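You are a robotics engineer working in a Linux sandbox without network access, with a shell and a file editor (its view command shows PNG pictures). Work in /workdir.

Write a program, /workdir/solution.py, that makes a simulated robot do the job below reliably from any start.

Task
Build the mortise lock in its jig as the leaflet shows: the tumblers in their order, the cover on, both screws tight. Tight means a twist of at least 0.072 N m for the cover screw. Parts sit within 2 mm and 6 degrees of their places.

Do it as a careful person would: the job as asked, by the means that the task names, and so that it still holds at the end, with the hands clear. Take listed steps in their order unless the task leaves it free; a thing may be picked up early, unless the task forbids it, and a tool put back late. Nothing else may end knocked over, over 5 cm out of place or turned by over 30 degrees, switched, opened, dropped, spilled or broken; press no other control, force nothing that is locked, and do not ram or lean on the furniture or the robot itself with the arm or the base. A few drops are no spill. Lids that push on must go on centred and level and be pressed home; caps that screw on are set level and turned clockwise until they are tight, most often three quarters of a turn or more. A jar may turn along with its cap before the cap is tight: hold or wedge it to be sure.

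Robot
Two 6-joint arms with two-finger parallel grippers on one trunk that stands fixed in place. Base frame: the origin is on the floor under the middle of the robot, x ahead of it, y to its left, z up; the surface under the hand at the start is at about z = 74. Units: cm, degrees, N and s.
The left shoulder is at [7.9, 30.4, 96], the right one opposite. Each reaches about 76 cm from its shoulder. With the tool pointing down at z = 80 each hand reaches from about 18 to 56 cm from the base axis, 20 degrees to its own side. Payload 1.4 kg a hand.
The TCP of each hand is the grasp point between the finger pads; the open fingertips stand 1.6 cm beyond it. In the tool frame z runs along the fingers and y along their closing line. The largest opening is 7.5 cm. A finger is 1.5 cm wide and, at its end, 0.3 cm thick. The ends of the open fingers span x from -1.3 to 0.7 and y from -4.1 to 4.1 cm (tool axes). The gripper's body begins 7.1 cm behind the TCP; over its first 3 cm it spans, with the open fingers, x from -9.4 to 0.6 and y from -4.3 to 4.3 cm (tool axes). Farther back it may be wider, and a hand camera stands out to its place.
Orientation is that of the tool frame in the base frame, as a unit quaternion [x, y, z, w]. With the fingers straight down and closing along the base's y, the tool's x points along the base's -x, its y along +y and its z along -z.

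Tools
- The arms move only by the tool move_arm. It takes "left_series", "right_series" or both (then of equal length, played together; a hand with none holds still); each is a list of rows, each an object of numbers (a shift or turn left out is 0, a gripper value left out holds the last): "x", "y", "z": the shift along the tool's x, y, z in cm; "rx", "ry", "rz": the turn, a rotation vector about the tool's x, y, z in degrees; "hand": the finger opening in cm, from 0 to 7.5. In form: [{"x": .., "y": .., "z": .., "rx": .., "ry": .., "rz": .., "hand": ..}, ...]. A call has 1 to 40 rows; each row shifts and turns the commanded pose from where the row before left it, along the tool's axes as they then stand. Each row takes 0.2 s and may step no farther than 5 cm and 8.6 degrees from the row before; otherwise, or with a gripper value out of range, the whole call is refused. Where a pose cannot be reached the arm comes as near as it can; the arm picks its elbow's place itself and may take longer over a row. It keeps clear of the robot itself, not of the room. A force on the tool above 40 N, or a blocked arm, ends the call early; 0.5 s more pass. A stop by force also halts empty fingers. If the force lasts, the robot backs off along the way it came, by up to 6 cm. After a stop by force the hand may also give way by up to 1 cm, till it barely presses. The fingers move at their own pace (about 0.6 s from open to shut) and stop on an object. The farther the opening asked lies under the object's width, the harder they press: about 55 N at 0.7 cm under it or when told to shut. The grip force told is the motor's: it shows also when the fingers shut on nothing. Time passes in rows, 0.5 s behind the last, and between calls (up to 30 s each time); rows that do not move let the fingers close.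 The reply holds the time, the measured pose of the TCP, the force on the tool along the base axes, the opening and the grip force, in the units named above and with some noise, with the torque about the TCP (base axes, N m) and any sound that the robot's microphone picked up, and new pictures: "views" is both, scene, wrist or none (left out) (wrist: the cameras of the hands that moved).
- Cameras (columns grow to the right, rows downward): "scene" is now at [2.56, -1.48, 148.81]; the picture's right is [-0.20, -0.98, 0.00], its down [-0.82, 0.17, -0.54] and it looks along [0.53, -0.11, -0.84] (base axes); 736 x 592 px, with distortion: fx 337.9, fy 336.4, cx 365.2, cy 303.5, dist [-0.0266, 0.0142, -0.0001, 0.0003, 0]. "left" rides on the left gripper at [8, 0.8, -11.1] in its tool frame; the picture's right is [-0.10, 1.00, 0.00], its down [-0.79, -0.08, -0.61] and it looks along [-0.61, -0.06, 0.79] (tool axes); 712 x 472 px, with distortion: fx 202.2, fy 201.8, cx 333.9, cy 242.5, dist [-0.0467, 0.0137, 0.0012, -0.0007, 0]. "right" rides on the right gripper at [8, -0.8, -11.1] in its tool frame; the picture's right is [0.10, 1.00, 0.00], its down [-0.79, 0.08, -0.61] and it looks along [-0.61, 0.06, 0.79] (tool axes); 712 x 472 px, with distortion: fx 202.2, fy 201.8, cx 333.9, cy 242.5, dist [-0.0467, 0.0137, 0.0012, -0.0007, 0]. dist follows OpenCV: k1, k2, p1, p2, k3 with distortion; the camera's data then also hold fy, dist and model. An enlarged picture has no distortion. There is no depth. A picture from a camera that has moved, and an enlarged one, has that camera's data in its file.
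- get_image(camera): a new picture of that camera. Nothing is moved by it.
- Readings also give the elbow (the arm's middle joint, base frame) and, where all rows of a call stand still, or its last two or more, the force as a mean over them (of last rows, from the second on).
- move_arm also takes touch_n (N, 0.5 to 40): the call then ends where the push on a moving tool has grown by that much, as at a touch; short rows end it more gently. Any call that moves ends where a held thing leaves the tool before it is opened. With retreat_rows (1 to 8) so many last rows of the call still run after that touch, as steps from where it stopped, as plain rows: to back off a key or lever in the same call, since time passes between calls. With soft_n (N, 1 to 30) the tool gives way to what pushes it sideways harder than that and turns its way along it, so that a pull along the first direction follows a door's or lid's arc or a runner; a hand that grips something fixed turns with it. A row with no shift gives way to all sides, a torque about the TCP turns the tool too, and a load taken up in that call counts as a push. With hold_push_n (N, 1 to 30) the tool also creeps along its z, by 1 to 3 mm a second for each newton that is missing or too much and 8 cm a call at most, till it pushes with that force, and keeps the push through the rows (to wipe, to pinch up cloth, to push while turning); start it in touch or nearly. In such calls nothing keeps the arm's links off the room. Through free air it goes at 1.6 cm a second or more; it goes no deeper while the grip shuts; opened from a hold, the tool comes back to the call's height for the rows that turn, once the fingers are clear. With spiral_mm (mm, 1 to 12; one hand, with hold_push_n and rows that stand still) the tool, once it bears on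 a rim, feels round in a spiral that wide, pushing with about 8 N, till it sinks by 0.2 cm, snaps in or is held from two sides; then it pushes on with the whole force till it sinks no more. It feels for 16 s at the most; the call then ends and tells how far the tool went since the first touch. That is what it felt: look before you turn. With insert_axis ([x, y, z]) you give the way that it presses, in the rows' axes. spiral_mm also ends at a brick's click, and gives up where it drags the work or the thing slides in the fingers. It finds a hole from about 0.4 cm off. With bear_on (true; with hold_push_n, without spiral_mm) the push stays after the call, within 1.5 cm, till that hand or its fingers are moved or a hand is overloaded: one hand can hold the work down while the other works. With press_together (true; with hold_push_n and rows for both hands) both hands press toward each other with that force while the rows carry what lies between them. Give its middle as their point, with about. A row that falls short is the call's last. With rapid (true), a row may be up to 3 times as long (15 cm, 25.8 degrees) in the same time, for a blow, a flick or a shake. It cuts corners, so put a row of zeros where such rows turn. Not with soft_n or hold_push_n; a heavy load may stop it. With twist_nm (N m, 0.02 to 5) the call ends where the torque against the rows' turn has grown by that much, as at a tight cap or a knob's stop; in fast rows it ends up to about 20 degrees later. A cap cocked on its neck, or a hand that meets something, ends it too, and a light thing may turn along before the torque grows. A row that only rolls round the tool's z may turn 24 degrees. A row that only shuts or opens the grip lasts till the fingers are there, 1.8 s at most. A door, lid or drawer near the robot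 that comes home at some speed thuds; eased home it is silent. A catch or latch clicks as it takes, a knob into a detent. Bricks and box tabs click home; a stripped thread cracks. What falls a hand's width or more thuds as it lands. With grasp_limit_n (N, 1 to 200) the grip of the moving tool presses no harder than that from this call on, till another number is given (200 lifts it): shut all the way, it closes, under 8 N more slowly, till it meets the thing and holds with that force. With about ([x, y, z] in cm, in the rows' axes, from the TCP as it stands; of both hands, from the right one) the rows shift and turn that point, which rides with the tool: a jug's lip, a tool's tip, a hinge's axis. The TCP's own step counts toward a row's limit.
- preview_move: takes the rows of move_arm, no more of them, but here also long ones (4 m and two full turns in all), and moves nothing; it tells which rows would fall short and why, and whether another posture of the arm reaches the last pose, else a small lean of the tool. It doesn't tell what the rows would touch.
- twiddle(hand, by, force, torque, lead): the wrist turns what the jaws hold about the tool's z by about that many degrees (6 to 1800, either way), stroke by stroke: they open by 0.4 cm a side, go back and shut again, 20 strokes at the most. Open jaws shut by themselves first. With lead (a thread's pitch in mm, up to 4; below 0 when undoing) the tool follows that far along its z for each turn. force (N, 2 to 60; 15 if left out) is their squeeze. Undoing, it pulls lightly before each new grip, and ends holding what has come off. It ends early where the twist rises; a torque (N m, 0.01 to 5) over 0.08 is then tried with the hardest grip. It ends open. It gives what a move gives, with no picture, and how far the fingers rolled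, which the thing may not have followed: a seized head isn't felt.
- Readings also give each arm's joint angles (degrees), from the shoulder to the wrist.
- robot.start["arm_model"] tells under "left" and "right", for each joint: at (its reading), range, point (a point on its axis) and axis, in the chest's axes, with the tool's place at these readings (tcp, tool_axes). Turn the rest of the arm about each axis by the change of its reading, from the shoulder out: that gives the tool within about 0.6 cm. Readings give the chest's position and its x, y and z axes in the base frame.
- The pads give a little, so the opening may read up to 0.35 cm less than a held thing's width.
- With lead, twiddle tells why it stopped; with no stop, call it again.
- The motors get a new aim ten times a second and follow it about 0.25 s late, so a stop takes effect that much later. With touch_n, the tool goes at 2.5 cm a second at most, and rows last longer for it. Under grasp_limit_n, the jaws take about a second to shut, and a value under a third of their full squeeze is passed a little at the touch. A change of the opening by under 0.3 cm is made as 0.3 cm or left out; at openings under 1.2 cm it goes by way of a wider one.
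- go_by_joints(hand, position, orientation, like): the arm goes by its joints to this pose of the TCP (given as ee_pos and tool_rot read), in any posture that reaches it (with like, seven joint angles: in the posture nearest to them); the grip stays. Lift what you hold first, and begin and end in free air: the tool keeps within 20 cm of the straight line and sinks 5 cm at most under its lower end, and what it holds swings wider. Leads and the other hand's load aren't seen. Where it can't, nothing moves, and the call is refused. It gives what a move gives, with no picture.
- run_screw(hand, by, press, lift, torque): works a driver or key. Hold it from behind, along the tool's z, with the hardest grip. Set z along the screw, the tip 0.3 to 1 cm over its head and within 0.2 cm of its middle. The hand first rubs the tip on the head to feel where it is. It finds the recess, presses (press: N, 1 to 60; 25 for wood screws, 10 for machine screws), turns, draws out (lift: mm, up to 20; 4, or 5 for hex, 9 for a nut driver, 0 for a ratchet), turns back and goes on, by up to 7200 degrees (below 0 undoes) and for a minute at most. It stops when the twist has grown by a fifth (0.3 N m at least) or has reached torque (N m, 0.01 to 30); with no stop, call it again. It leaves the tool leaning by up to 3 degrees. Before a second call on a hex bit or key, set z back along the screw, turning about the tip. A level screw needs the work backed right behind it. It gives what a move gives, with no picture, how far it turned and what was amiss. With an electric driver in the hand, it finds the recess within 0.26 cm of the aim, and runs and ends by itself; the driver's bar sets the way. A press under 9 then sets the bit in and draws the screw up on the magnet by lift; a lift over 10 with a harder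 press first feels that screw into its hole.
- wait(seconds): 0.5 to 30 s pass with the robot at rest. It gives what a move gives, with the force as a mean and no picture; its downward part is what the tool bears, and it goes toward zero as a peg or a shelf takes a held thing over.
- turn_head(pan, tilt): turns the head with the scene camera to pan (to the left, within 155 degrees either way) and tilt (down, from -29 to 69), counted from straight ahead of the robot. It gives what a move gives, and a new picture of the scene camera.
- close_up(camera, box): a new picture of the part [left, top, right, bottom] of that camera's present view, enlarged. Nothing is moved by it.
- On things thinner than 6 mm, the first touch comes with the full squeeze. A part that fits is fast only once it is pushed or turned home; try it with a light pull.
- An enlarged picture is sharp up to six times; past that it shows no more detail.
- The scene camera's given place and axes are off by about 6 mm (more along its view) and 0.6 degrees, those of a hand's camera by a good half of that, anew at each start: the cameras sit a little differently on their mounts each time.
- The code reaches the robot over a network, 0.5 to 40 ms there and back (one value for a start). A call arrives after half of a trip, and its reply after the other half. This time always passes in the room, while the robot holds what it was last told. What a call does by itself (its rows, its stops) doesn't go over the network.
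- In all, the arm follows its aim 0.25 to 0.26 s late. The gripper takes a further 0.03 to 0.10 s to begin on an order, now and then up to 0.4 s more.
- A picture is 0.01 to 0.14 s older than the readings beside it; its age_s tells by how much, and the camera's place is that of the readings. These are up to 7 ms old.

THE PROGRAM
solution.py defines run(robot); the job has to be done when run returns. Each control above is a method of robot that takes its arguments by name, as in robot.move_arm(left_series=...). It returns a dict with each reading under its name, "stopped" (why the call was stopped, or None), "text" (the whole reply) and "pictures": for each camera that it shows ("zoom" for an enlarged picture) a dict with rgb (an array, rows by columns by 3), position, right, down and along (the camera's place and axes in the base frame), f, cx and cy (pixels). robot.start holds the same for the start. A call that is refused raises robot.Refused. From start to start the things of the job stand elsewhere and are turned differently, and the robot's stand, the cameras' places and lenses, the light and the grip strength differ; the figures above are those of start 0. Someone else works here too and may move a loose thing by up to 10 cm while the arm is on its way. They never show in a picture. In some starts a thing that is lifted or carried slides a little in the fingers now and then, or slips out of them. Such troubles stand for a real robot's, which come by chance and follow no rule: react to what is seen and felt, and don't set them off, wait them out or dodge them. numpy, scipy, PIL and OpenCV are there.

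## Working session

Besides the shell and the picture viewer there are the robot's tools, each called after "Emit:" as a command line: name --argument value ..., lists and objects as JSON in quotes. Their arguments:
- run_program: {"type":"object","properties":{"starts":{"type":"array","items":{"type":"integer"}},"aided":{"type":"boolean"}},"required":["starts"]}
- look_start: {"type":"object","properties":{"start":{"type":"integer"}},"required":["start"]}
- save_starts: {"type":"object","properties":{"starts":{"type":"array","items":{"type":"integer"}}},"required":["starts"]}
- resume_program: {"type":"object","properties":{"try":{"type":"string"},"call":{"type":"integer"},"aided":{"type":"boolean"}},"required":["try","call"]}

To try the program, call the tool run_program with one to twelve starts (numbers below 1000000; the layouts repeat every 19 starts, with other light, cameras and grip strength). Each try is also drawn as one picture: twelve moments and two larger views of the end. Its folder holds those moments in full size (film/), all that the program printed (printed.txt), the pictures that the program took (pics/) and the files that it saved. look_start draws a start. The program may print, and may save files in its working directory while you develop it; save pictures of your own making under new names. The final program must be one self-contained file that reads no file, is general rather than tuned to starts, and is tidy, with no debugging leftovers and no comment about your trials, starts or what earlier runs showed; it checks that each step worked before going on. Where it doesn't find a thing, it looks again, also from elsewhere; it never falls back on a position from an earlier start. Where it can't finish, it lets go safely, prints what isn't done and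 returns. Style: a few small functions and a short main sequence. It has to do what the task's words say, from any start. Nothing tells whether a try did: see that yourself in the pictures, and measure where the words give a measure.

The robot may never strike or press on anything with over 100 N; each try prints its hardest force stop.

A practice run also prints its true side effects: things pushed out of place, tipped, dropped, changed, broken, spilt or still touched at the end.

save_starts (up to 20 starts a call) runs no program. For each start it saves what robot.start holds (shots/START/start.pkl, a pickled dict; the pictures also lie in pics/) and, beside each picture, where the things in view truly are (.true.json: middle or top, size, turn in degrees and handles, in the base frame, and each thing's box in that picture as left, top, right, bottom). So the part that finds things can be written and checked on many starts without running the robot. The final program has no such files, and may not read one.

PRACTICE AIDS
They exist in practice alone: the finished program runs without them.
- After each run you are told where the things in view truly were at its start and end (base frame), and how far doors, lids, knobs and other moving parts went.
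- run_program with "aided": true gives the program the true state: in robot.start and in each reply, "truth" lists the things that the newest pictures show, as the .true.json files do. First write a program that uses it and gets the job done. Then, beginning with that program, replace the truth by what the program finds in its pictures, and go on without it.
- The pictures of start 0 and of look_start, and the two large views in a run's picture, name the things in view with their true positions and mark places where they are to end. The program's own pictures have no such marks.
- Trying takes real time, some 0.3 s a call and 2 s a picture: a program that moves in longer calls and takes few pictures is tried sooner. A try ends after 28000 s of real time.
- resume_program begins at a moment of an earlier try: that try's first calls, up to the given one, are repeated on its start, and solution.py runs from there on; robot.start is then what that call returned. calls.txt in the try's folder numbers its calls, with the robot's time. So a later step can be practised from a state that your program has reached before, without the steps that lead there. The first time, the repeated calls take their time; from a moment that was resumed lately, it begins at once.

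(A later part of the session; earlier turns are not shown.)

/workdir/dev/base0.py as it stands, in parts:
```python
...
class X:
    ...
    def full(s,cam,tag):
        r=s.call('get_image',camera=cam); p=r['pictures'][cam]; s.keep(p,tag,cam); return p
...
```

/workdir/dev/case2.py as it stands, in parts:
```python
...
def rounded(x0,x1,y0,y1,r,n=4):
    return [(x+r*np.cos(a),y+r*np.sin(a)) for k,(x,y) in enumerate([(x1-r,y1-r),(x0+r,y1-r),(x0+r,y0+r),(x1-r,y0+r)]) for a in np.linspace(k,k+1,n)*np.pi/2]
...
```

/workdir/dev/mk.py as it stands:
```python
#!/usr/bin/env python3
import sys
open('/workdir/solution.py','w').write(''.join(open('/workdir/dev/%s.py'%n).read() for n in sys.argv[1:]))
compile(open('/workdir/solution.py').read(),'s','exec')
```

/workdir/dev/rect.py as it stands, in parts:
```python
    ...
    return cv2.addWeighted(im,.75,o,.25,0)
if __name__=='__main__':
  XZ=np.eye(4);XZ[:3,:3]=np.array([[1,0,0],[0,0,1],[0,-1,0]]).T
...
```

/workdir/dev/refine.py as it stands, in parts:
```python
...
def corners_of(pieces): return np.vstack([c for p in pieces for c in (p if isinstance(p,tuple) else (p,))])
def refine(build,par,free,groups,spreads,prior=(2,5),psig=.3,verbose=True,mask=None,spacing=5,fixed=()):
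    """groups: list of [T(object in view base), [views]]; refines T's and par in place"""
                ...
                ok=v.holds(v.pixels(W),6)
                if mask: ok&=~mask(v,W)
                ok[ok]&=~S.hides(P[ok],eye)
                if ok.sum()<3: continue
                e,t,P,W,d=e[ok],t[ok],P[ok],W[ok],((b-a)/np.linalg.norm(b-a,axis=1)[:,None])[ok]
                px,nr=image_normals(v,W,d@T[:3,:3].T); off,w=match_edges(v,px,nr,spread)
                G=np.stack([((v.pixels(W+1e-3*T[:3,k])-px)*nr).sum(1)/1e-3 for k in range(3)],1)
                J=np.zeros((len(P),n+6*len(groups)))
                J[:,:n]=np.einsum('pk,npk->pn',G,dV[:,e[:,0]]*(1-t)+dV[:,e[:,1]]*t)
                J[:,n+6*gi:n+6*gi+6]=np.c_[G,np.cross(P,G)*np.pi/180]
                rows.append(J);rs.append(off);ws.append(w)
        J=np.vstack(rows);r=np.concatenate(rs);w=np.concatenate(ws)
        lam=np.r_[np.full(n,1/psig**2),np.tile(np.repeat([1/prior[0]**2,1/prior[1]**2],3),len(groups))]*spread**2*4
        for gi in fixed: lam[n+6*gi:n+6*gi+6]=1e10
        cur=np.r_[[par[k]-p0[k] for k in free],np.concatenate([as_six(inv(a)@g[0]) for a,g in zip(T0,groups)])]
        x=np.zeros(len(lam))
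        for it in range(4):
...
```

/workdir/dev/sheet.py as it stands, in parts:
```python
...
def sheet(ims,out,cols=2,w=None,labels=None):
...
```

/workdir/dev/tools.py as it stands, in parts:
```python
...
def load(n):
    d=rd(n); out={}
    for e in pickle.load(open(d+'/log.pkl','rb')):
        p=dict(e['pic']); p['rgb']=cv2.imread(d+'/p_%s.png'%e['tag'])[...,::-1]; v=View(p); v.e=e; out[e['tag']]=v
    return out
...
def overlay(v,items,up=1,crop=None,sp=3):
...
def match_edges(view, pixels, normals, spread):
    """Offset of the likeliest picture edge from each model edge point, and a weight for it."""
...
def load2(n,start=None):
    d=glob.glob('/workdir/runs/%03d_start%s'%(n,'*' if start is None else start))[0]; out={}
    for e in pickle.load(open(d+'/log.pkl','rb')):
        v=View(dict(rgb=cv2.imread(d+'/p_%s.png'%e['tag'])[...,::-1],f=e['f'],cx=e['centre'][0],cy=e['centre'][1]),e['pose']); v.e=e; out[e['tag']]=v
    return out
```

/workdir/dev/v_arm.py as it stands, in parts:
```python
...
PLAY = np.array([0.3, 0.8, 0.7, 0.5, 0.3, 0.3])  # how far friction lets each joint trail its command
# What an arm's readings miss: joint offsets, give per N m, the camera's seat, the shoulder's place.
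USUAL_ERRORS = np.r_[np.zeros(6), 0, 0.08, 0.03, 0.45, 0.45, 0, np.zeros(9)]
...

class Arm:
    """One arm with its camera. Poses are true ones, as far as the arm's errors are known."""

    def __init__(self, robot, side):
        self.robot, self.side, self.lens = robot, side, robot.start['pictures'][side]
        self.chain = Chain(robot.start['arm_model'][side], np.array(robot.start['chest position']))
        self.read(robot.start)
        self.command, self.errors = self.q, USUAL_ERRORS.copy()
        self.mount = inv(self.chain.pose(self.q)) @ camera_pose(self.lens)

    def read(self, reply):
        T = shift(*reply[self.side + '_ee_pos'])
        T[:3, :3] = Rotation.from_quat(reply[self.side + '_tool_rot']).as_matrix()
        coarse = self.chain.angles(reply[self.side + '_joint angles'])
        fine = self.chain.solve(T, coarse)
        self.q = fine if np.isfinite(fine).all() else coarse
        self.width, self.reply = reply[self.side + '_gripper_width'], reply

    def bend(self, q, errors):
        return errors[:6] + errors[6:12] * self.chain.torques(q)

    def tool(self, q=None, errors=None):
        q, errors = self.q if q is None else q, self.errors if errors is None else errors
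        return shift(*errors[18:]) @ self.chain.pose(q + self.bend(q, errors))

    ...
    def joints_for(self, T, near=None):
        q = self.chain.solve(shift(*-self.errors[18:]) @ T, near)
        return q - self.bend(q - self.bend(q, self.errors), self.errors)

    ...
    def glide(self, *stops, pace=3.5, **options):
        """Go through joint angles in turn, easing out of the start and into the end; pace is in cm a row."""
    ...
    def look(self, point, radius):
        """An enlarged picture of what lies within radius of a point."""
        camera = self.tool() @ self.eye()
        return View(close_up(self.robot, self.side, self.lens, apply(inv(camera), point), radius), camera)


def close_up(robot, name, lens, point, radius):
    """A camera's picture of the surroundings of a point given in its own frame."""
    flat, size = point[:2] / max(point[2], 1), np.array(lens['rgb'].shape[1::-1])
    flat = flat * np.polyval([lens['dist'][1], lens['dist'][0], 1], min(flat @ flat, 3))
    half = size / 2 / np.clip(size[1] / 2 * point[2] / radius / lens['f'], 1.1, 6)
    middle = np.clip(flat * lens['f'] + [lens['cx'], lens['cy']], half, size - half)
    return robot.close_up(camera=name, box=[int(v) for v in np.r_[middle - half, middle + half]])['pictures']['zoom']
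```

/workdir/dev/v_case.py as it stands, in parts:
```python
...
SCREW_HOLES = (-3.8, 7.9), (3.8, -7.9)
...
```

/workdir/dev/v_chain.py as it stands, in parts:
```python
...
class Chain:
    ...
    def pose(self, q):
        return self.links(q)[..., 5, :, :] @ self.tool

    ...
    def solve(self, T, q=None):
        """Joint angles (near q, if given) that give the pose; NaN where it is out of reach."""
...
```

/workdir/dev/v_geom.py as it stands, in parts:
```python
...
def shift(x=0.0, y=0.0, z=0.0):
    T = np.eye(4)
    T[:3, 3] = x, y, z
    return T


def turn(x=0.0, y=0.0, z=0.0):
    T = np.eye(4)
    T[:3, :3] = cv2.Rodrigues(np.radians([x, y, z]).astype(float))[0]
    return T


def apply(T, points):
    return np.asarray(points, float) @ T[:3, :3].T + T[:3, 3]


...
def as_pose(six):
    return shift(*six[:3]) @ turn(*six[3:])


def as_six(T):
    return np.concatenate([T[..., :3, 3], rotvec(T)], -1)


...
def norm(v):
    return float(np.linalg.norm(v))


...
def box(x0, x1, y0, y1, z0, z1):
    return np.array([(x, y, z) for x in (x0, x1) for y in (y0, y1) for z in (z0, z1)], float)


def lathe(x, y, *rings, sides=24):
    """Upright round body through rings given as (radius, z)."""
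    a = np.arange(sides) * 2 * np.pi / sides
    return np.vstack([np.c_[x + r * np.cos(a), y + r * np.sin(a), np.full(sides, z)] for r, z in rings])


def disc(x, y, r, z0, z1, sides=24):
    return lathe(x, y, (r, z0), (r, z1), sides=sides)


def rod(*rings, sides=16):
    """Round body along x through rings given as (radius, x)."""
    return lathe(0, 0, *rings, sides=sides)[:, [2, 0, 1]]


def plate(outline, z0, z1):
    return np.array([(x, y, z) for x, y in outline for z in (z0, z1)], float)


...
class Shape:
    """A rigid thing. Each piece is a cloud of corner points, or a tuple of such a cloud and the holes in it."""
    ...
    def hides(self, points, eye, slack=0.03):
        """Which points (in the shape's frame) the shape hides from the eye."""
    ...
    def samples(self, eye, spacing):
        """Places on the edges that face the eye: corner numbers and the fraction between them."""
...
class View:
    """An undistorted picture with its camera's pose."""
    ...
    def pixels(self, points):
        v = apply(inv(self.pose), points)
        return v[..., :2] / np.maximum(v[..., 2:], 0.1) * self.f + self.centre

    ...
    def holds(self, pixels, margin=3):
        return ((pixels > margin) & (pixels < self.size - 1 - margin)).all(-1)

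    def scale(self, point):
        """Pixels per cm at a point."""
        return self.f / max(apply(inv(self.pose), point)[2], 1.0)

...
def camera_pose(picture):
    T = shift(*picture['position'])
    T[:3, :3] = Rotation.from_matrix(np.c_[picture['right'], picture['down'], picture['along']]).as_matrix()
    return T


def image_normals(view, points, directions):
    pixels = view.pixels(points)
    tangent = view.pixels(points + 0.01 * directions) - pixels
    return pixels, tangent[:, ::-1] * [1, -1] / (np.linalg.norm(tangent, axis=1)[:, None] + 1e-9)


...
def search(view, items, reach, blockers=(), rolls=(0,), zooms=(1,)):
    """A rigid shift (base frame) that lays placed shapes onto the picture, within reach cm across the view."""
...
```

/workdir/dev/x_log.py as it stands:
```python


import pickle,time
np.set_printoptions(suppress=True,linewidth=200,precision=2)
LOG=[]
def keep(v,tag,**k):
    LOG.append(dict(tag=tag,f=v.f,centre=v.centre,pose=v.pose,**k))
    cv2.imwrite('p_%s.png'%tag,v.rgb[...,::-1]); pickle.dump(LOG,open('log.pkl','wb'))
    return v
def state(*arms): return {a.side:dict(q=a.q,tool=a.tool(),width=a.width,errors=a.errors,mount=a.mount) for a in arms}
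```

View /tmp/a.png

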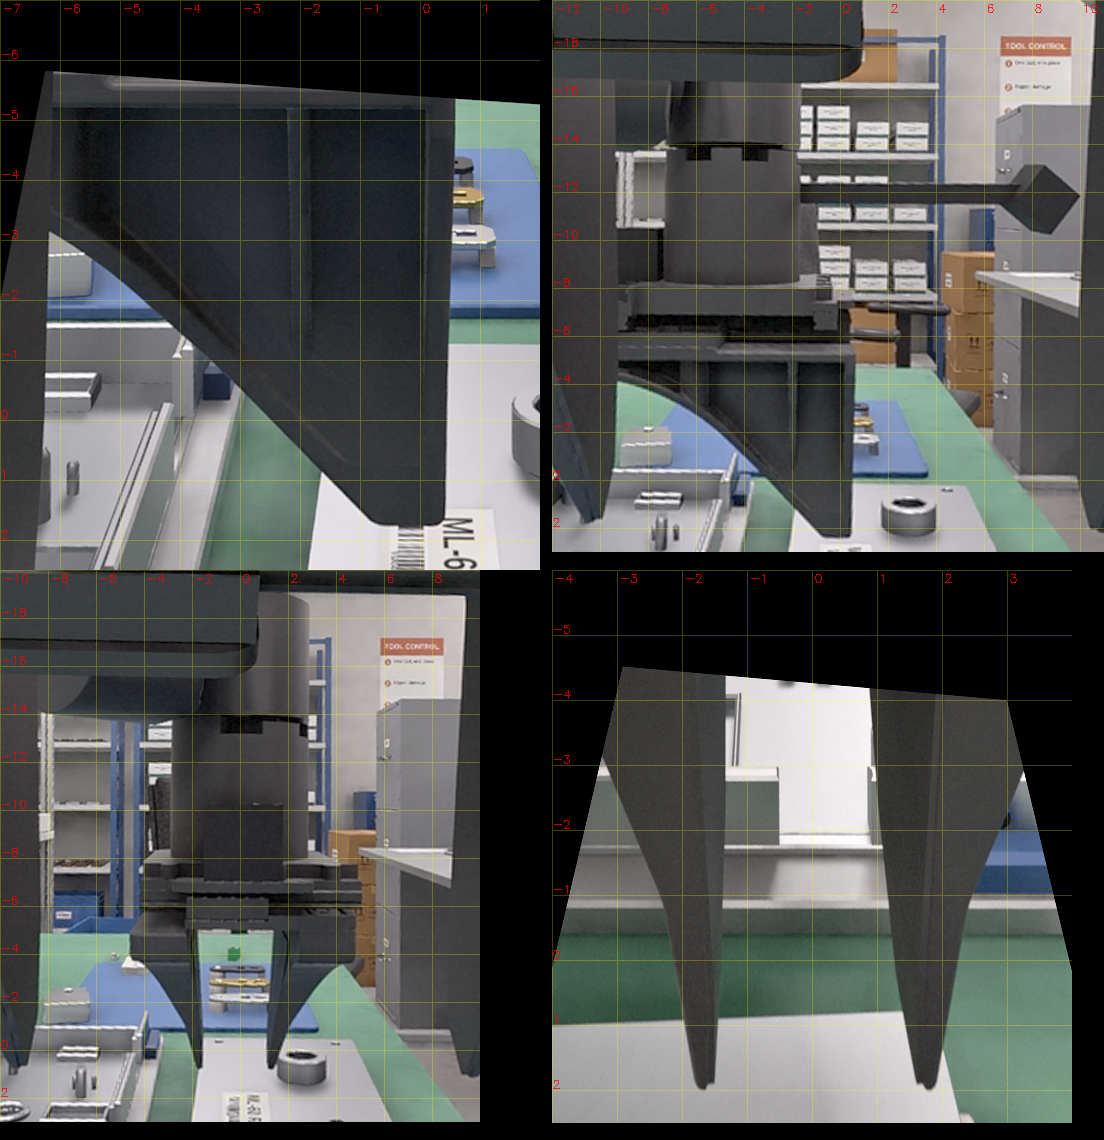

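```bash
cd /workdir/dev; cat > finger.py <<'E'
from refine import *
from types import SimpleNamespace as NS
V=load2(12)
def sect(z,x0,x1,y0,y1): return [(x,y,z) for x in(x0,x1) for y in(y0,y1)]
def fing(q,w):
    p=NS(**q);A=sect(p.zt,p.a0,p.a1,p.ai,p.ao);A2=sect(p.zt-.1,p.a0-.15,p.a2,p.ai,p.ao2);B=sect(p.zb,p.b0,p.b1,p.bi,p.bo);C=sect(-3,p.c0,p.c1,p.ci,p.co);D=sect(-5,-9.4,p.d1,p.di,p.do)
    P=[np.array(A+A2+B),np.array(B+C),np.array(C+D)]
    return [(c+[0,w/2,0])*[1,s,1] for s in(1,-1) for c in P]
par=dict(zt=1.6,a0=-.8,a1=.35,a2=.45,ai=0,ao=.24,ao2=.3,zb=-.8,b0=-3.4,b1=.48,bi=.08,bo=.75,c0=-6,c1=.52,ci=.17,co=1.7,d1=.56,di=.25,do=2.6)
def refine2(par,free,groups,spreads,prior):
    T0=[g[0].copy() for g in groups];p0=dict(par);n=len(free)
    for spread in spreads:
        rows=[];rs=[];ws=[]
        for gi,(T,views) in enumerate(groups):
            for v in views:
                S=Shape(*fing(par,v.w));dV=np.array([(corners_of(fing(dict(par,**{k:par[k]+1e-3}),v.w))-S.corners)/1e-3 for k in free]).reshape(n,len(S.corners),3)
                eye=apply(inv(T),v.pose[:3,3]);S.crease[:]=False;e,t=S.samples(eye,4/v.scale(T[:3,3]))
                a,b=S.corners[e[:,0]],S.corners[e[:,1]];P=a+t*(b-a);W=apply(T,P);ok=v.holds(v.pixels(W),6)&(P[:,2]>-4.5)&(abs(a[:,2]-b[:,2])+(a[:,2]>1)>.01);ok[ok]&=~S.hides(P[ok],eye)
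                e,t,P,W,d=e[ok],t[ok],P[ok],W[ok],((b-a)/np.linalg.norm(b-a,axis=1)[:,None])[ok]
                px,nr=image_normals(v,W,d@T[:3,:3].T);off,w=match_edges(v,px,nr,spread)
                G=np.stack([((v.pixels(W+1e-3*T[:3,k])-px)*nr).sum(1)/1e-3 for k in range(3)],1);J=np.zeros((len(P),n+6*len(groups)))
                J[:,:n]=np.einsum('pk,npk->pn',G,dV[:,e[:,0]]*(1-t)+dV[:,e[:,1]]*t);J[:,n+6*gi:n+6*gi+6]=np.c_[G,np.cross(P,G)*np.pi/180];rows.append(J);rs.append(off);ws.append(w)
        J=np.vstack(rows);r=np.concatenate(rs);w=np.concatenate(ws)
        lam=np.r_[np.full(n,1/.2**2),np.tile(np.repeat([1/prior[0]**2,1/prior[1]**2],3),len(groups))]*spread**2*4
        cur=np.r_[[par[k]-p0[k] for k in free],np.concatenate([as_six(inv(a)@g[0]) for a,g in zip(T0,groups)])];x=np.zeros(len(lam))
        for it in range(4):
            ww=w/(1+((r-J@x)/(.5*spread+.3))**2);A=J.T@(J*ww[:,None])+np.diag(lam);x=np.linalg.solve(A,J.T@(ww*r)-lam*cur)
        for k,d in zip(free,x): par[k]+=d
        for gi,g in enumerate(groups): g[0]=g[0]@as_pose(x[n+6*gi:n+6*gi+6])
    print(w.mean(),' '.join('%s=%.3f'%kv for kv in par.items()))
    print(np.array([as_six(inv(a)@g[0]) for a,g in zip(T0,groups)]))
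if __name__=='__main__':
  for v in V.values():
    if 'right' in v.e: v.w=v.e['right']['width']
  G=[[V['own0'].e['right']['tool'],[V['own%d'%i] for i in range(4)]]]+[[V[k].e['right']['tool'],[V[k]]] for k in('fin0','fin1','fin2','fin4')]
  for v in G[0][1]: v.pose=G[0][0]@inv(v.e['right']['tool'])@v.pose
  refine2(par,[],G,[25,20,15,10,8],(.3,.3))
  refine2(par,[k for k in par if k not in('zt','a2')],G,[8,6,5,4,3,3,2,2,1.5],(.1,.2))
  pickle.dump(par,open('finger.pkl','wb'))
  ims=[]
  for T,vs in G:
    for v in vs:
        S=Shape(*fing(par,v.w));S.crease[:]=False;ims.append(overlay(v,[(S,T)],1,sp=5))
  sheet(ims[:6],'/tmp/a.png',2)
E
python3 finger.py
```

```text
0.8983800205943916 zt=1.600 a0=-0.800 a1=0.350 a2=0.450 ai=0.000 ao=0.240 ao2=0.300 zb=-0.800 b0=-3.400 b1=0.480 bi=0.080 bo=0.750 c0=-6.000 c1=0.520 ci=0.170 co=1.700 d1=0.560 di=0.250 do=2.600
[[ 0.246  0.029 -0.466  0.186  0.276  0.058]
 [-0.065 -0.06  -0.088 -0.012  0.058  0.031]
 [-0.124 -0.199 -0.058 -0.087  0.143  0.038]
 [ 0.069 -0.162 -0.188 -0.075 -0.03  -0.024]
 [ 0.05  -0.074 -0.073  0.003  0.019  0.045]]
0.7243298402485906 zt=1.600 a0=-0.766 a1=0.351 a2=0.450 ai=-0.019 ao=0.361 ao2=0.318 zb=-0.912 b0=-3.088 b1=0.465 bi=0.079 bo=0.747 c0=-6.077 c1=0.462 ci=0.095 co=1.631 d1=0.473 di=0.216 do=2.467
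[[-0.019  0.002  0.253 -0.191  0.138 -0.029]
 [ 0.024  0.045  0.084  0.005 -0.044 -0.017]
 [ 0.057  0.003 -0.014  0.231 -0.08   0.105]
 [-0.01  -0.018  0.15   0.179 -0.013  0.168]
 [ 0.073  0.067  0.116  0.005 -0.007  0.103]]
```

View /tmp/a.png

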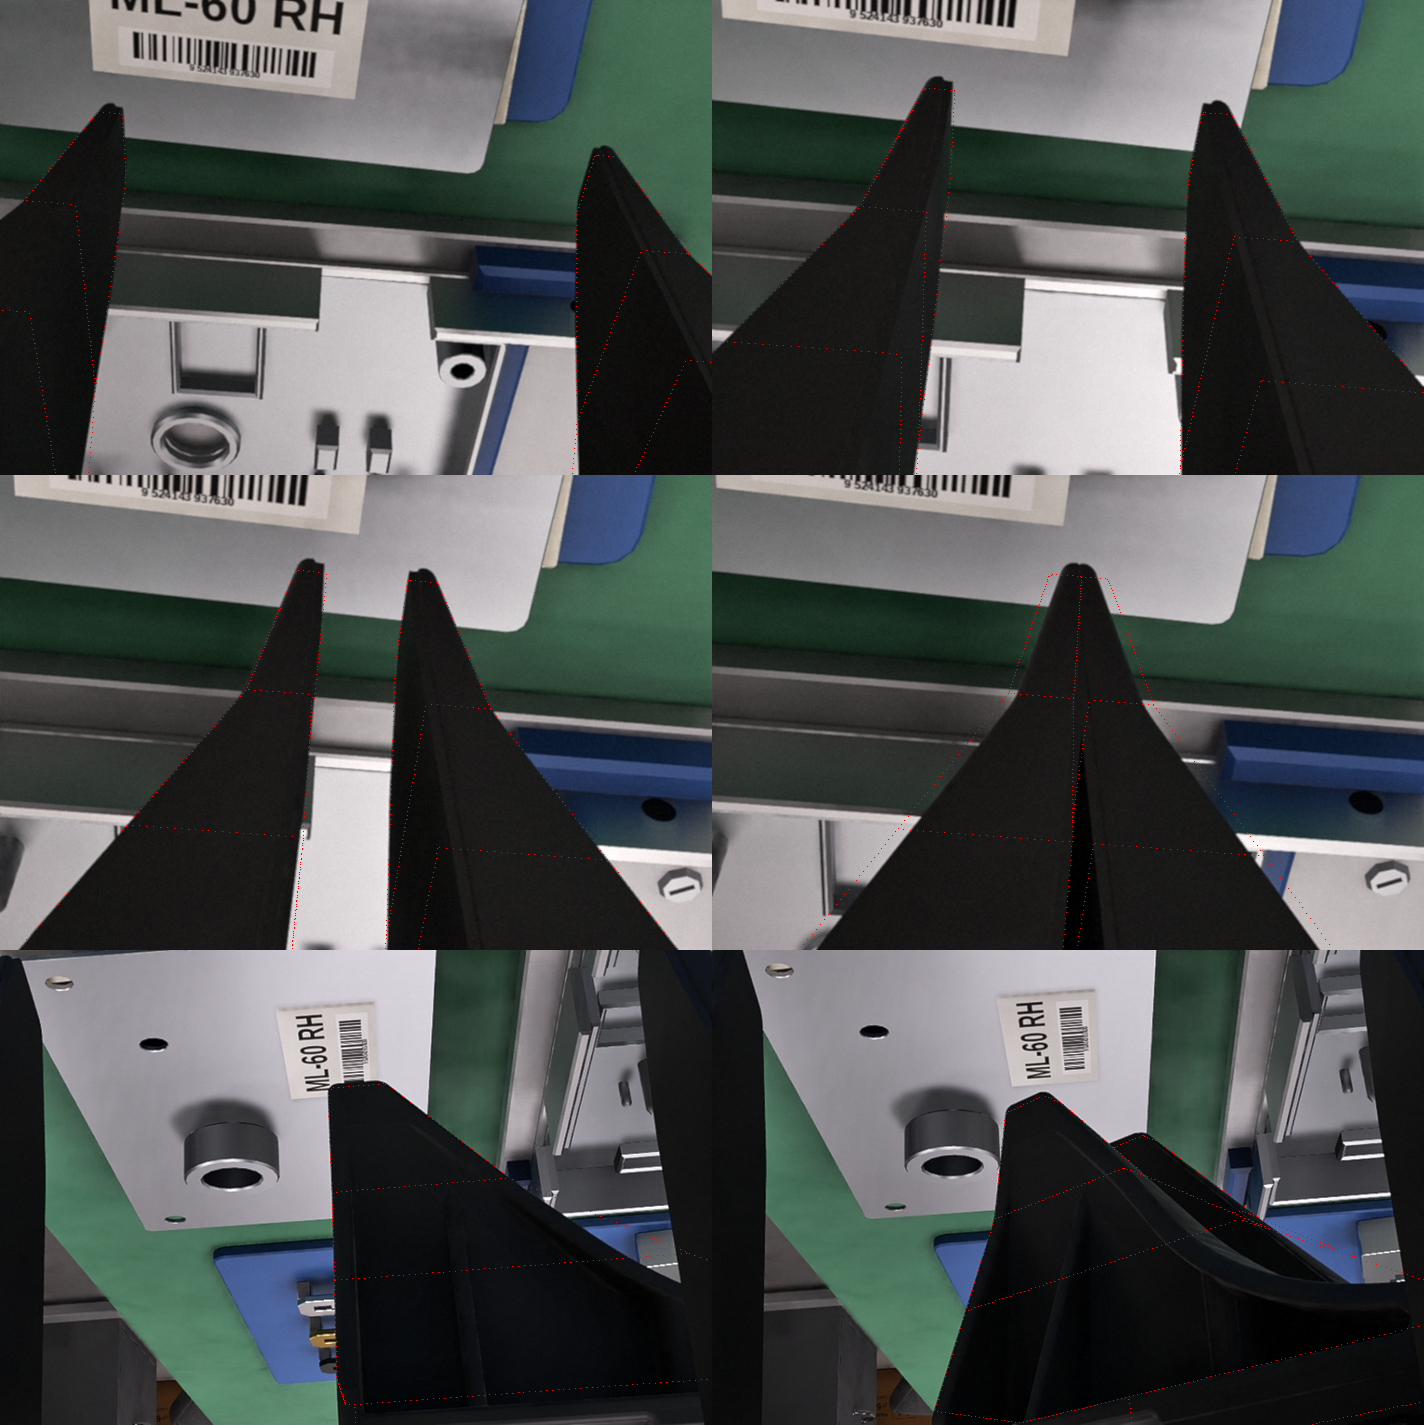

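```bash
cd /workdir/dev; python3 - <<'E'
s=open('finger.py').read()
s=s.replace("for i in range(4)]]]","for i in range(3)]]]")
s=s.replace("off,w=match_edges(v,px,nr,spread)","off,w=match_edges(v,px,nr,spread);w=w*np.where(P[:,2]>1.45,12,1)")
s=s.replace("S.samples(eye,4/","S.samples(eye,2/")
s=s.replace("A=sect(p.zt,p.a0,p.a1,p.ai,p.ao);A2=sect(p.zt-.1,p.a0-.15,p.a2,p.ai,p.ao2)","A=sect(p.zt,p.a0,p.a1,p.ai,p.ao);A2=[]")
s=s.replace("a0=-.8,a1=.35,a2=.45,ai=0,ao=.24,ao2=.3,zb=-.8,b0=-3.4","a0=-.85,a1=.4,ai=0,ao=.27,zb=-.9,b0=-3.2")
s=s.replace("('zt','a2')","('zt','a1')")
s=s.replace("  refine2(par,[],G,[25,20,15,10,8],(.3,.3))","  G[0][0]=G[0][0]@shift(.25,.03,-.1)\n  refine2(par,[],G[1:],[25,20,15,10,8],(.3,.3))")
s=s.replace("[8,6,5,4,3,3,2,2,1.5],(.1,.2)","[10,8,8,6,5,4,3,3,2,2,1.5,1.5],(.2,.2)")
s=s.replace("sheet(ims[:6],'/tmp/a.png',2)","sheet([m[50:300] for m in ims[:6]],'/tmp/a.png',2);print(as_six(inv(V['own0'].e['right']['tool'])@G[0][0]))")
open('finger.py','w').write(s)
E
python3 finger.py
```

```text
2.954231509087336 zt=1.600 a0=-0.850 a1=0.400 ai=0.000 ao=0.270 zb=-0.900 b0=-3.200 b1=0.480 bi=0.080 bo=0.750 c0=-6.000 c1=0.520 ci=0.170 co=1.700 d1=0.560 di=0.250 do=2.600
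[[-0.02  -0.11   0.162 -0.051  0.138  0.128]
 [ 0.056 -0.167  0.056  0.114  0.003  0.12 ]
 [ 0.111 -0.134  0.043 -0.07  -0.151 -0.034]
 [ 0.113 -0.04   0.232  0.239  0.172  0.099]]
2.6565607775746867 zt=1.600 a0=-0.713 a1=0.400 ai=0.015 ao=0.284 zb=-1.142 b0=-3.200 b1=0.438 bi=0.050 bo=0.760 c0=-5.989 c1=0.434 ci=0.108 co=1.543 d1=0.449 di=0.348 do=2.373
[[-0.008 -0.002  0.12   0.015  0.375 -0.079]
 [ 0.011  0.143 -0.054  0.045 -0.062 -0.062]
 [-0.05  -0.071  0.06   0.244 -0.157  0.16 ]
 [ 0.143 -0.122  0.16   0.41   0.06   0.235]
 [-0.003 -0.022  0.028 -0.049 -0.212  0.219]]
[ 0.242  0.028  0.02   0.015  0.375 -0.079]
```

View /tmp/a.png

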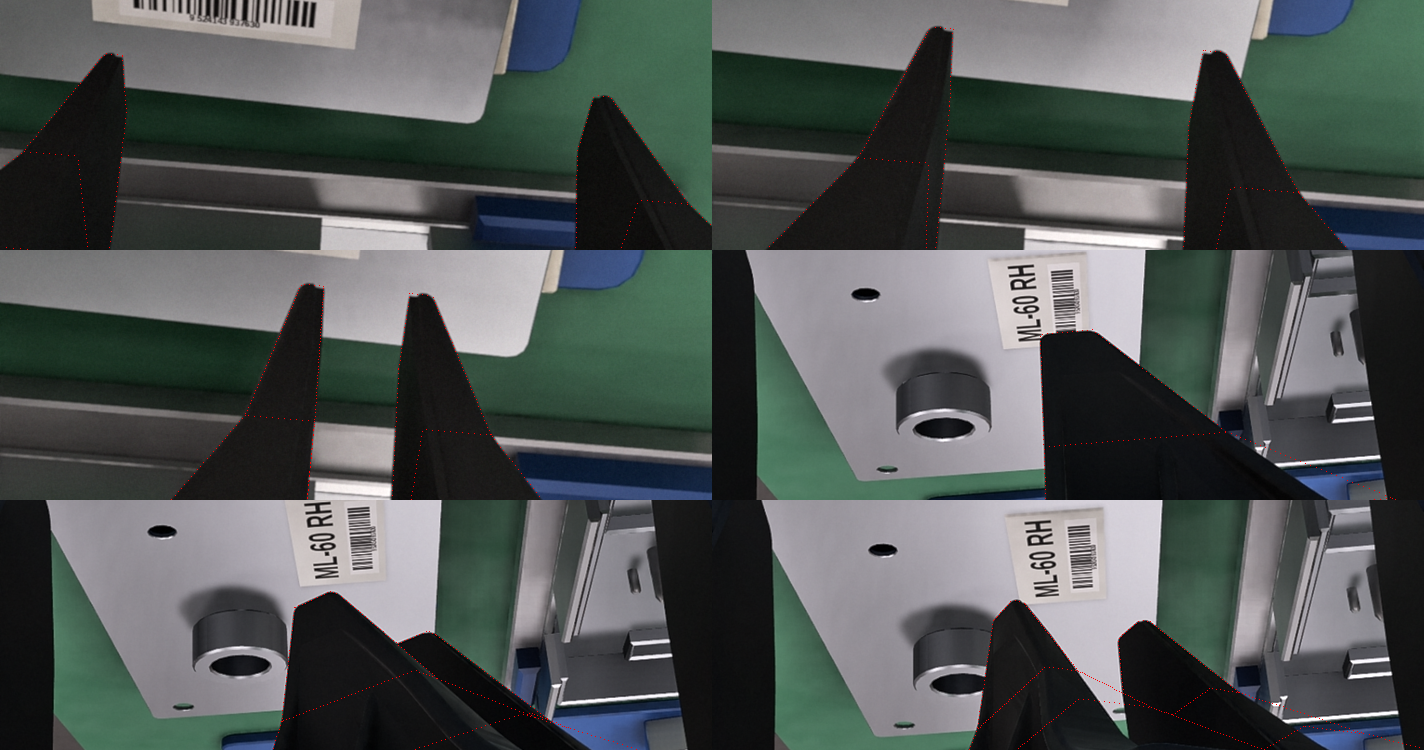

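```bash
cd /workdir/dev
cat > driver.py <<'E'
from refine import *
from types import SimpleNamespace as NS
from case2 import rounded
V=load2(12)
def drv(q):
    p=NS(**q);o=rounded(-p.a,p.a,-p.b,p.b,p.r);oi=rounded(p.c-p.a,p.a-p.c,p.c-p.b,p.b-p.c,p.r/2)
    return [np.vstack([plate(o,p.z0+p.c,-p.c),plate(oi,p.z0,0)]),lathe(0,0,(p.nr,p.z0),(p.nr,p.n1),(p.nr2,p.n2)),disc(0,0,p.sr,p.top,p.n2,12),
      box(-p.b0,p.b1,-p.bw,p.bw,p.bz0,p.bz1),box(-p.gw,p.gw,-p.b-.01,p.b+.01,p.g0,p.g1),
      (box(p.kx0,p.kx1,p.ky0,p.ky1,p.bot,p.top),disc(0,0,p.hr,p.top-1,p.top,12)),lathe(0,p.yy,(p.yr0,p.y0),(p.yr,p.y1),(p.yr2,p.y2))]
par=dict(a=2.,b=2.,r=.5,c=.35,z0=-10.8,nr=1.25,n1=-12.6,nr2=.7,n2=-13.4,sr=.3,top=-15.8,b0=2.6,b1=1.6,bw=.4,bz0=-12.2,bz1=-11.4,gw=1.4,g0=-9.8,g1=-3.2,kx0=-2.7,kx1=2.7,ky0=-13,ky1=4.5,bot=-22.6,hr=.45,yy=-8,yr0=1.2,y0=-13.5,yr=1.4,y1=-5,yr2=1,y2=-3.8)
vs=[V[k] for k in('drv0','drv1','drv2','drv4','drvt0','drvt1','drvt2','drvt4','drvb0','drvb1','drvb2','drvb3','sdrv')]
def dark(v,W):
    if 'right' not in v.e: return np.zeros(len(W),bool)
    T=v.e['right']['tool'];return FS.hides(apply(inv(T),W),apply(inv(T),v.pose[:3,3]))
import finger
FS=Shape(*finger.fing(dict(pickle.load(open('finger.pkl','rb'))),7.2),box(-9.4,.6,-6,6,-10,-5))
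S=Shape(*drv(par));best=[]
for yaw in range(0,45,3):
    T=shift(63.1,-29.1,96.6)@turn(z=yaw);best.append((sum(search(v,[(S,T)],2.5)[1] for v in(vs[0],vs[2],vs[-1])),yaw))
yaw=max(best)[1];print(max(best));T=shift(63.1,-29.1,96.6)@turn(z=yaw)
G=[]
for i in '0124':
    g=[v for v in vs if v.e['tag'][-1]==i];G.append([search(g[0],[(S,T)],2.5)[0]@T,g])
G.append([search(vs[-1],[(S,T)],2.5)[0]@T,[vs[-1]]])
S=refine(drv,par,[k for k in par if k!='n2'],G,[20,16,14,12,10,8,6,5,4,3,3,2,2],mask=dark,prior=(.3,.5),psig=1)
print(np.array([as_six(g[0]) for g in G]))
pickle.dump((par,G[0][0]),open('driver.pkl','wb'))
sheet([overlay(G[g][1][k],[(S,G[g][0])],1,sp=4)[:472] for g,k in((0,0),(2,1),(1,2),(4,0))],'/tmp/a.png',2)
E
python3 driver.py
```

```text
(1.352921134157063, 18)
n 7679 meanw 0.847 a=1.875(13)  b=2.102(5)  r=0.352(58)  c=0.039(5)  z0=-10.736(12)  nr=1.433(5)  n1=-12.602(13)  nr2=0.652(20)  sr=0.334(5)  top=-15.596(13)  b0=3.050(14)  b1=2.044(21)  bw=0.383(7)  bz0=-12.183(12)  bz1=-11.336(12)  gw=1.294(6)  g0=-9.378(12)  g1=-2.974(15)  kx0=-3.455(8)  kx1=3.539(13)  ky0=-13.762(18)  ky1=5.301(7)  bot=-22.646(21)  hr=0.522(13)  yy=-8.187(14)  yr0=1.004(13)  y0=-13.308(17)  yr=1.614(14)  y1=-5.529(128)  yr2=1.163(23)  y2=-3.054(20)
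[[ 62.978 -30.185  96.548  -0.174  -0.273  18.758]
 [ 63.041 -29.862  96.5    -0.242   0.069  18.907]
 [ 62.887 -30.407  96.616  -0.042  -0.245  18.715]
 [ 62.886 -30.437  96.404  -0.044   0.045  18.459]
 [ 63.324 -29.571  96.417   0.247  -0.674  18.695]]
```

View /tmp/a.png

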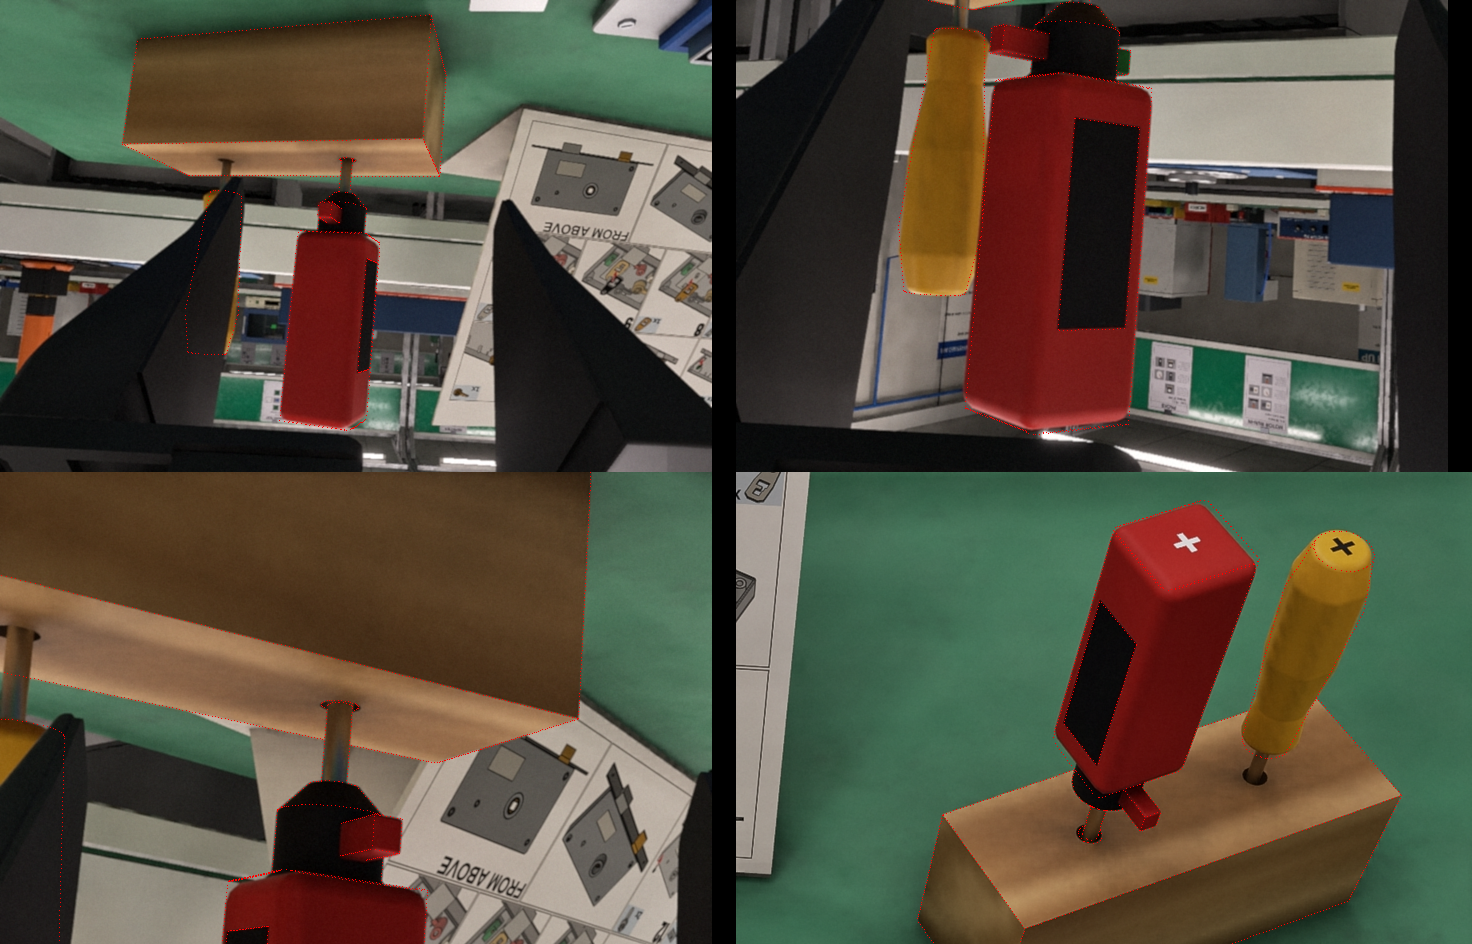

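```bash
cd /workdir/dev; cat > v_parts.py <<'E'

TABLE, BOARD, FLOOR = 74.0, 74.5, 75.05  # heights of the mat, the blue boards and the case's floor


def sticker(x0, x1, y0, y1, z):
    return box(x0, x1, y0, y1, z, z + 0.002)


def tumbler(neck):
    outline = [(x, s * y) for x, y in ((-4.4, 0.6), (-4, 1.1), (-2, 1.1), (0, 0.8), (0.4, 0.69), (0.69, 0.4), (0.8, 0))
               for s in (-1, 1)]
    z = 0.278, 0.28
    return Shape((plate(outline, *z), disc(0, 0, 0.335, *z, 16), box(-3.73, -2.98, -0.365, 0.365, *z),
                  box(-2.98, -2.5, neck - 0.15, neck + 0.15, *z), box(-2.5, -1.8, -0.6, 0.6, *z)))


SWITCH = Shape(box(-1, 1, -0.5, 0.5, 0, 1.3), box(-0.8, -0.4, -0.2, 0.2, 1.3, 1.43))
MOTOR = Shape(plate(rounded(-0.2, 1.4, -0.9, 0.9, 0.15), 0, 1.3), plate(rounded(-1.4, -0.2, -0.89, 0.89, 0.22), 0, 1.16),
              disc(0.8, 0, 0.3, 1.3, 1.42, 12), sticker(-1.15, -0.45, -0.6, 0.6, 1.16))
LATCH = Shape(np.array([(x, y, z) for y in (-1.2, 1.2) for x, z in ((0, 0), (0, 1.45), (-2.18, 1.45), (-3.3, 0.2), (-3.3, 0))]),
              box(0, 4.41, -0.345, 0.345, 0, 0.64), box(4.41, 4.8, -1, 1, 0, 1.35))
SPRING = Shape(rod((0.6, -1.4), (0.6, 1.4)) + [0, 0, 0.6])
FOLLOWER = Shape(disc(0, 0, 1.135, 0.6, 1.85), disc(0, 0, 0.8, 0, 0.6),
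                 (lathe(0, 0, (0.8, 1.85), (0.8, 2.11), (0.715, 2.2)), box(-0.5, 0.5, -0.5, 0.5, 2.19, 2.2)),
                 plate([(-0.48, 1), (0.48, 1), (0.215, 3.58), (-0.215, 3.58)], 1.13, 1.65))
CAM = Shape((disc(0, 0, 0.8, 0, 1.43), disc(0, 0, 0.335, 0, 1.43, 12)), box(-0.33, 0.33, -1.8, -0.7, 0, 0.61))
ROCKER = Shape((disc(0, 0, 0.745, 0, 1.43), disc(0, 0, 0.335, 0, 1.43, 12)),
               plate([(-0.33, 0.65), (0.33, 0.65), (0.3, 2.71), (0, 3), (-0.3, 2.71)], 0, 0.5))
DEADBOLT = Shape(box(-3.4, 0, -1.7, 1.7, 0, 1.47), box(1.61, 2.11, -0.25, 0.25, 0.27, 1.45),
                 (box(0, 6.4, -1.5, 1.5, 0.268, 0.27), box(4.86, 5.88, -0.33, 0.33, 0.268, 0.27)))
COVER = Shape((plate(rounded(-4.88, 4.9, -8.8, 8.8, 0.33), 0.198, 0.2),
               *[disc(x, y, r, 0.198, 0.2, 12) for (x, y), r in zip([*SCREW_HOLES, (3.7, 7.8), (2.2, -4.6)], (0.3, 0.3, 0.34, 0.34))]),
              (disc(1, 1.6, 1.34, 0.2, 1.39), disc(1, 1.6, 0.835, 0.2, 1.39)), sticker(-3.42, -1.01, -6.02, -1, 0.2))
SCREW = Shape(lathe(0, 0, (0.17, 0), (0.24, 0.08), (0.24, 1.25), sides=12), lathe(0, 0, (0.46, 1.25), (0.46, 1.57), (0.3, 1.8), sides=12))

# The driver's frame lies in its top, the rack's in the mouth of the driver's hole.
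DRIVER = Shape(np.vstack([plate(rounded(-2.1, 2.1, -2.1, 2.1, 0.6), -10.3, -0.45), plate(rounded(-1.7, 1.7, -1.7, 1.7, 0.25), -10.75, 0)]),
               lathe(0, 0, (1.43, -10.75), (1.43, -12.6), (0.65, -13.4)), disc(0, 0, 0.33, -19, -13.4, 12),
               box(-3.05, 2.05, -0.38, 0.38, -12.18, -11.34), *[box(-1.3, 1.3, y, y + 0.002, -9.38, -2.97) for y in (-2.102, 2.1)])
RACK = Shape((box(-3.5, 3.5, -13.7, 5.3, -7, 0), disc(0, 0, 0.52, -6, 0, 12)),
             lathe(0, -8.2, (1, 2.3), (1.6, 10), (1.16, 12.5), sides=12))

# The gripper, in the tool frame; a finger's y counts from its pad.
FINGER_CUTS = [box(*cut[1:], cut[0], cut[0])[::2] for cut in (
    (1.6, -0.72, 0.4, 0.01, 0.28), (-1.14, -3.3, 0.44, 0.05, 0.76), (-3, -6, 0.44, 0.11, 1.54), (-5, -9.4, 0.45, 0.3, 2.4))]
FINGERS = [Shape(*[np.vstack(pair) * [1, s, 1] for pair in zip(FINGER_CUTS, FINGER_CUTS[1:])]) for s in (1, -1)]
PALM = Shape(box(-9.6, 0.5, -4.5, 4.5, -8.2, -5), disc(-4.4, 0, 3, -20, -8.2, 8))
E
python3 - <<'E'
s=open('/workdir/dev/v_arm.py').read()
a=s.index("# What an arm's readings miss");b=s.index("class Arm")
s=s[:a]+'''# What an arm's readings miss: joint offsets, give per N m, the gripper's seat, the shoulder's place.
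USUAL_ERRORS = np.r_[np.zeros(6), 0, 0.08, 0.03, 0.45, 0.2, 0, np.zeros(9)]
ERROR_SPREAD = np.r_[np.full(6, 2.0), 0.01, 0.04, 0.05, 0.3, 0.3, 0.01, np.full(3, 0.1), np.full(3, 0.3), 1, 1, 0.2]


'''+s[b:]
s=s.replace("self.command, self.errors = self.q, USUAL_ERRORS.copy()\n        self.mount","self.command, self.errors, self.fixes = self.q, USUAL_ERRORS, []\n        self.eye")
a=s.index("        return shift(*errors[18:])");b=s.index("        return q - self.bend")
s=s[:a]+'''        return shift(*errors[18:]) @ self.chain.pose(q + self.bend(q, errors)) @ as_pose(errors[12:18])

    def hand(self):
        """The gripper's shapes, placed."""
        T = self.tool()
        return [(FINGERS[0], T @ shift(y=self.width / 2)), (FINGERS[1], T @ shift(y=-self.width / 2)), (PALM, T)]

    def learn(self, seen):
        """Take in that the tool is now seen at this pose, and explain all such sightings by the arm's errors."""
        self.fixes.append((self.q, inv(seen)))
        q, undo = map(np.array, zip(*self.fixes))

        def misfit(x):
            miss = as_six(undo @ self.tool(q, USUAL_ERRORS + x * ERROR_SPREAD)) / np.repeat([0.08, 0.2], 3)
            return np.r_[(miss / (1 + miss ** 2 / 9) ** 0.25).ravel(), x]
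        self.errors = USUAL_ERRORS + least_squares(misfit, (self.errors - USUAL_ERRORS) / ERROR_SPREAD, ftol=1e-4).x * ERROR_SPREAD

    def joints_for(self, T, near=None):
        q = self.chain.solve(shift(*-self.errors[18:]) @ T @ inv(as_pose(self.errors[12:18])), near)
'''+s[b:]
s=s.replace("self.tool() @ self.eye()","self.tool() @ self.eye")
open('/workdir/dev/v_arm.py','w').write(s)
s=open('/workdir/dev/x_log.py').read().replace("mount=a.mount","eye=a.eye");open('/workdir/dev/x_log.py','w').write(s)
E
cat > x13.py <<'E'


def scene_look(robot, point, radius):
    away = np.array(point) - [0, 0, 149]
    lens = robot.turn_head(pan=float(np.degrees(np.arctan2(away[1], away[0]))),
                           tilt=float(min(68, np.degrees(np.arctan2(-away[2], norm(away[:2]))))))['pictures']['scene']
    return lens
def run(robot):
    L,R=Arm(robot,'left'),Arm(robot,'right')
    L.glide(np.array([80,0,95,80,90,0.]));R.glide(np.array([-80,0,95,80,90,0.]))
    for j,y in enumerate((36,-6,-48)):
        lens=scene_look(robot,[46,y,74],0)
        if j==1:
            keep(View(lens),'full');keep(View(close_up(robot,'scene',lens,apply(inv(camera_pose(lens)),[60,-12,80]),30)),'mid')
        for i,x in enumerate((31,57)):
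            keep(View(close_up(robot,'scene',lens,apply(inv(camera_pose(lens)),[x,y,74]),19)),'t%d%d'%(j,i))
E
python3 mk.py v_geom v_case v_parts v_chain v_arm x_log x13
```

```text
(no output)
```

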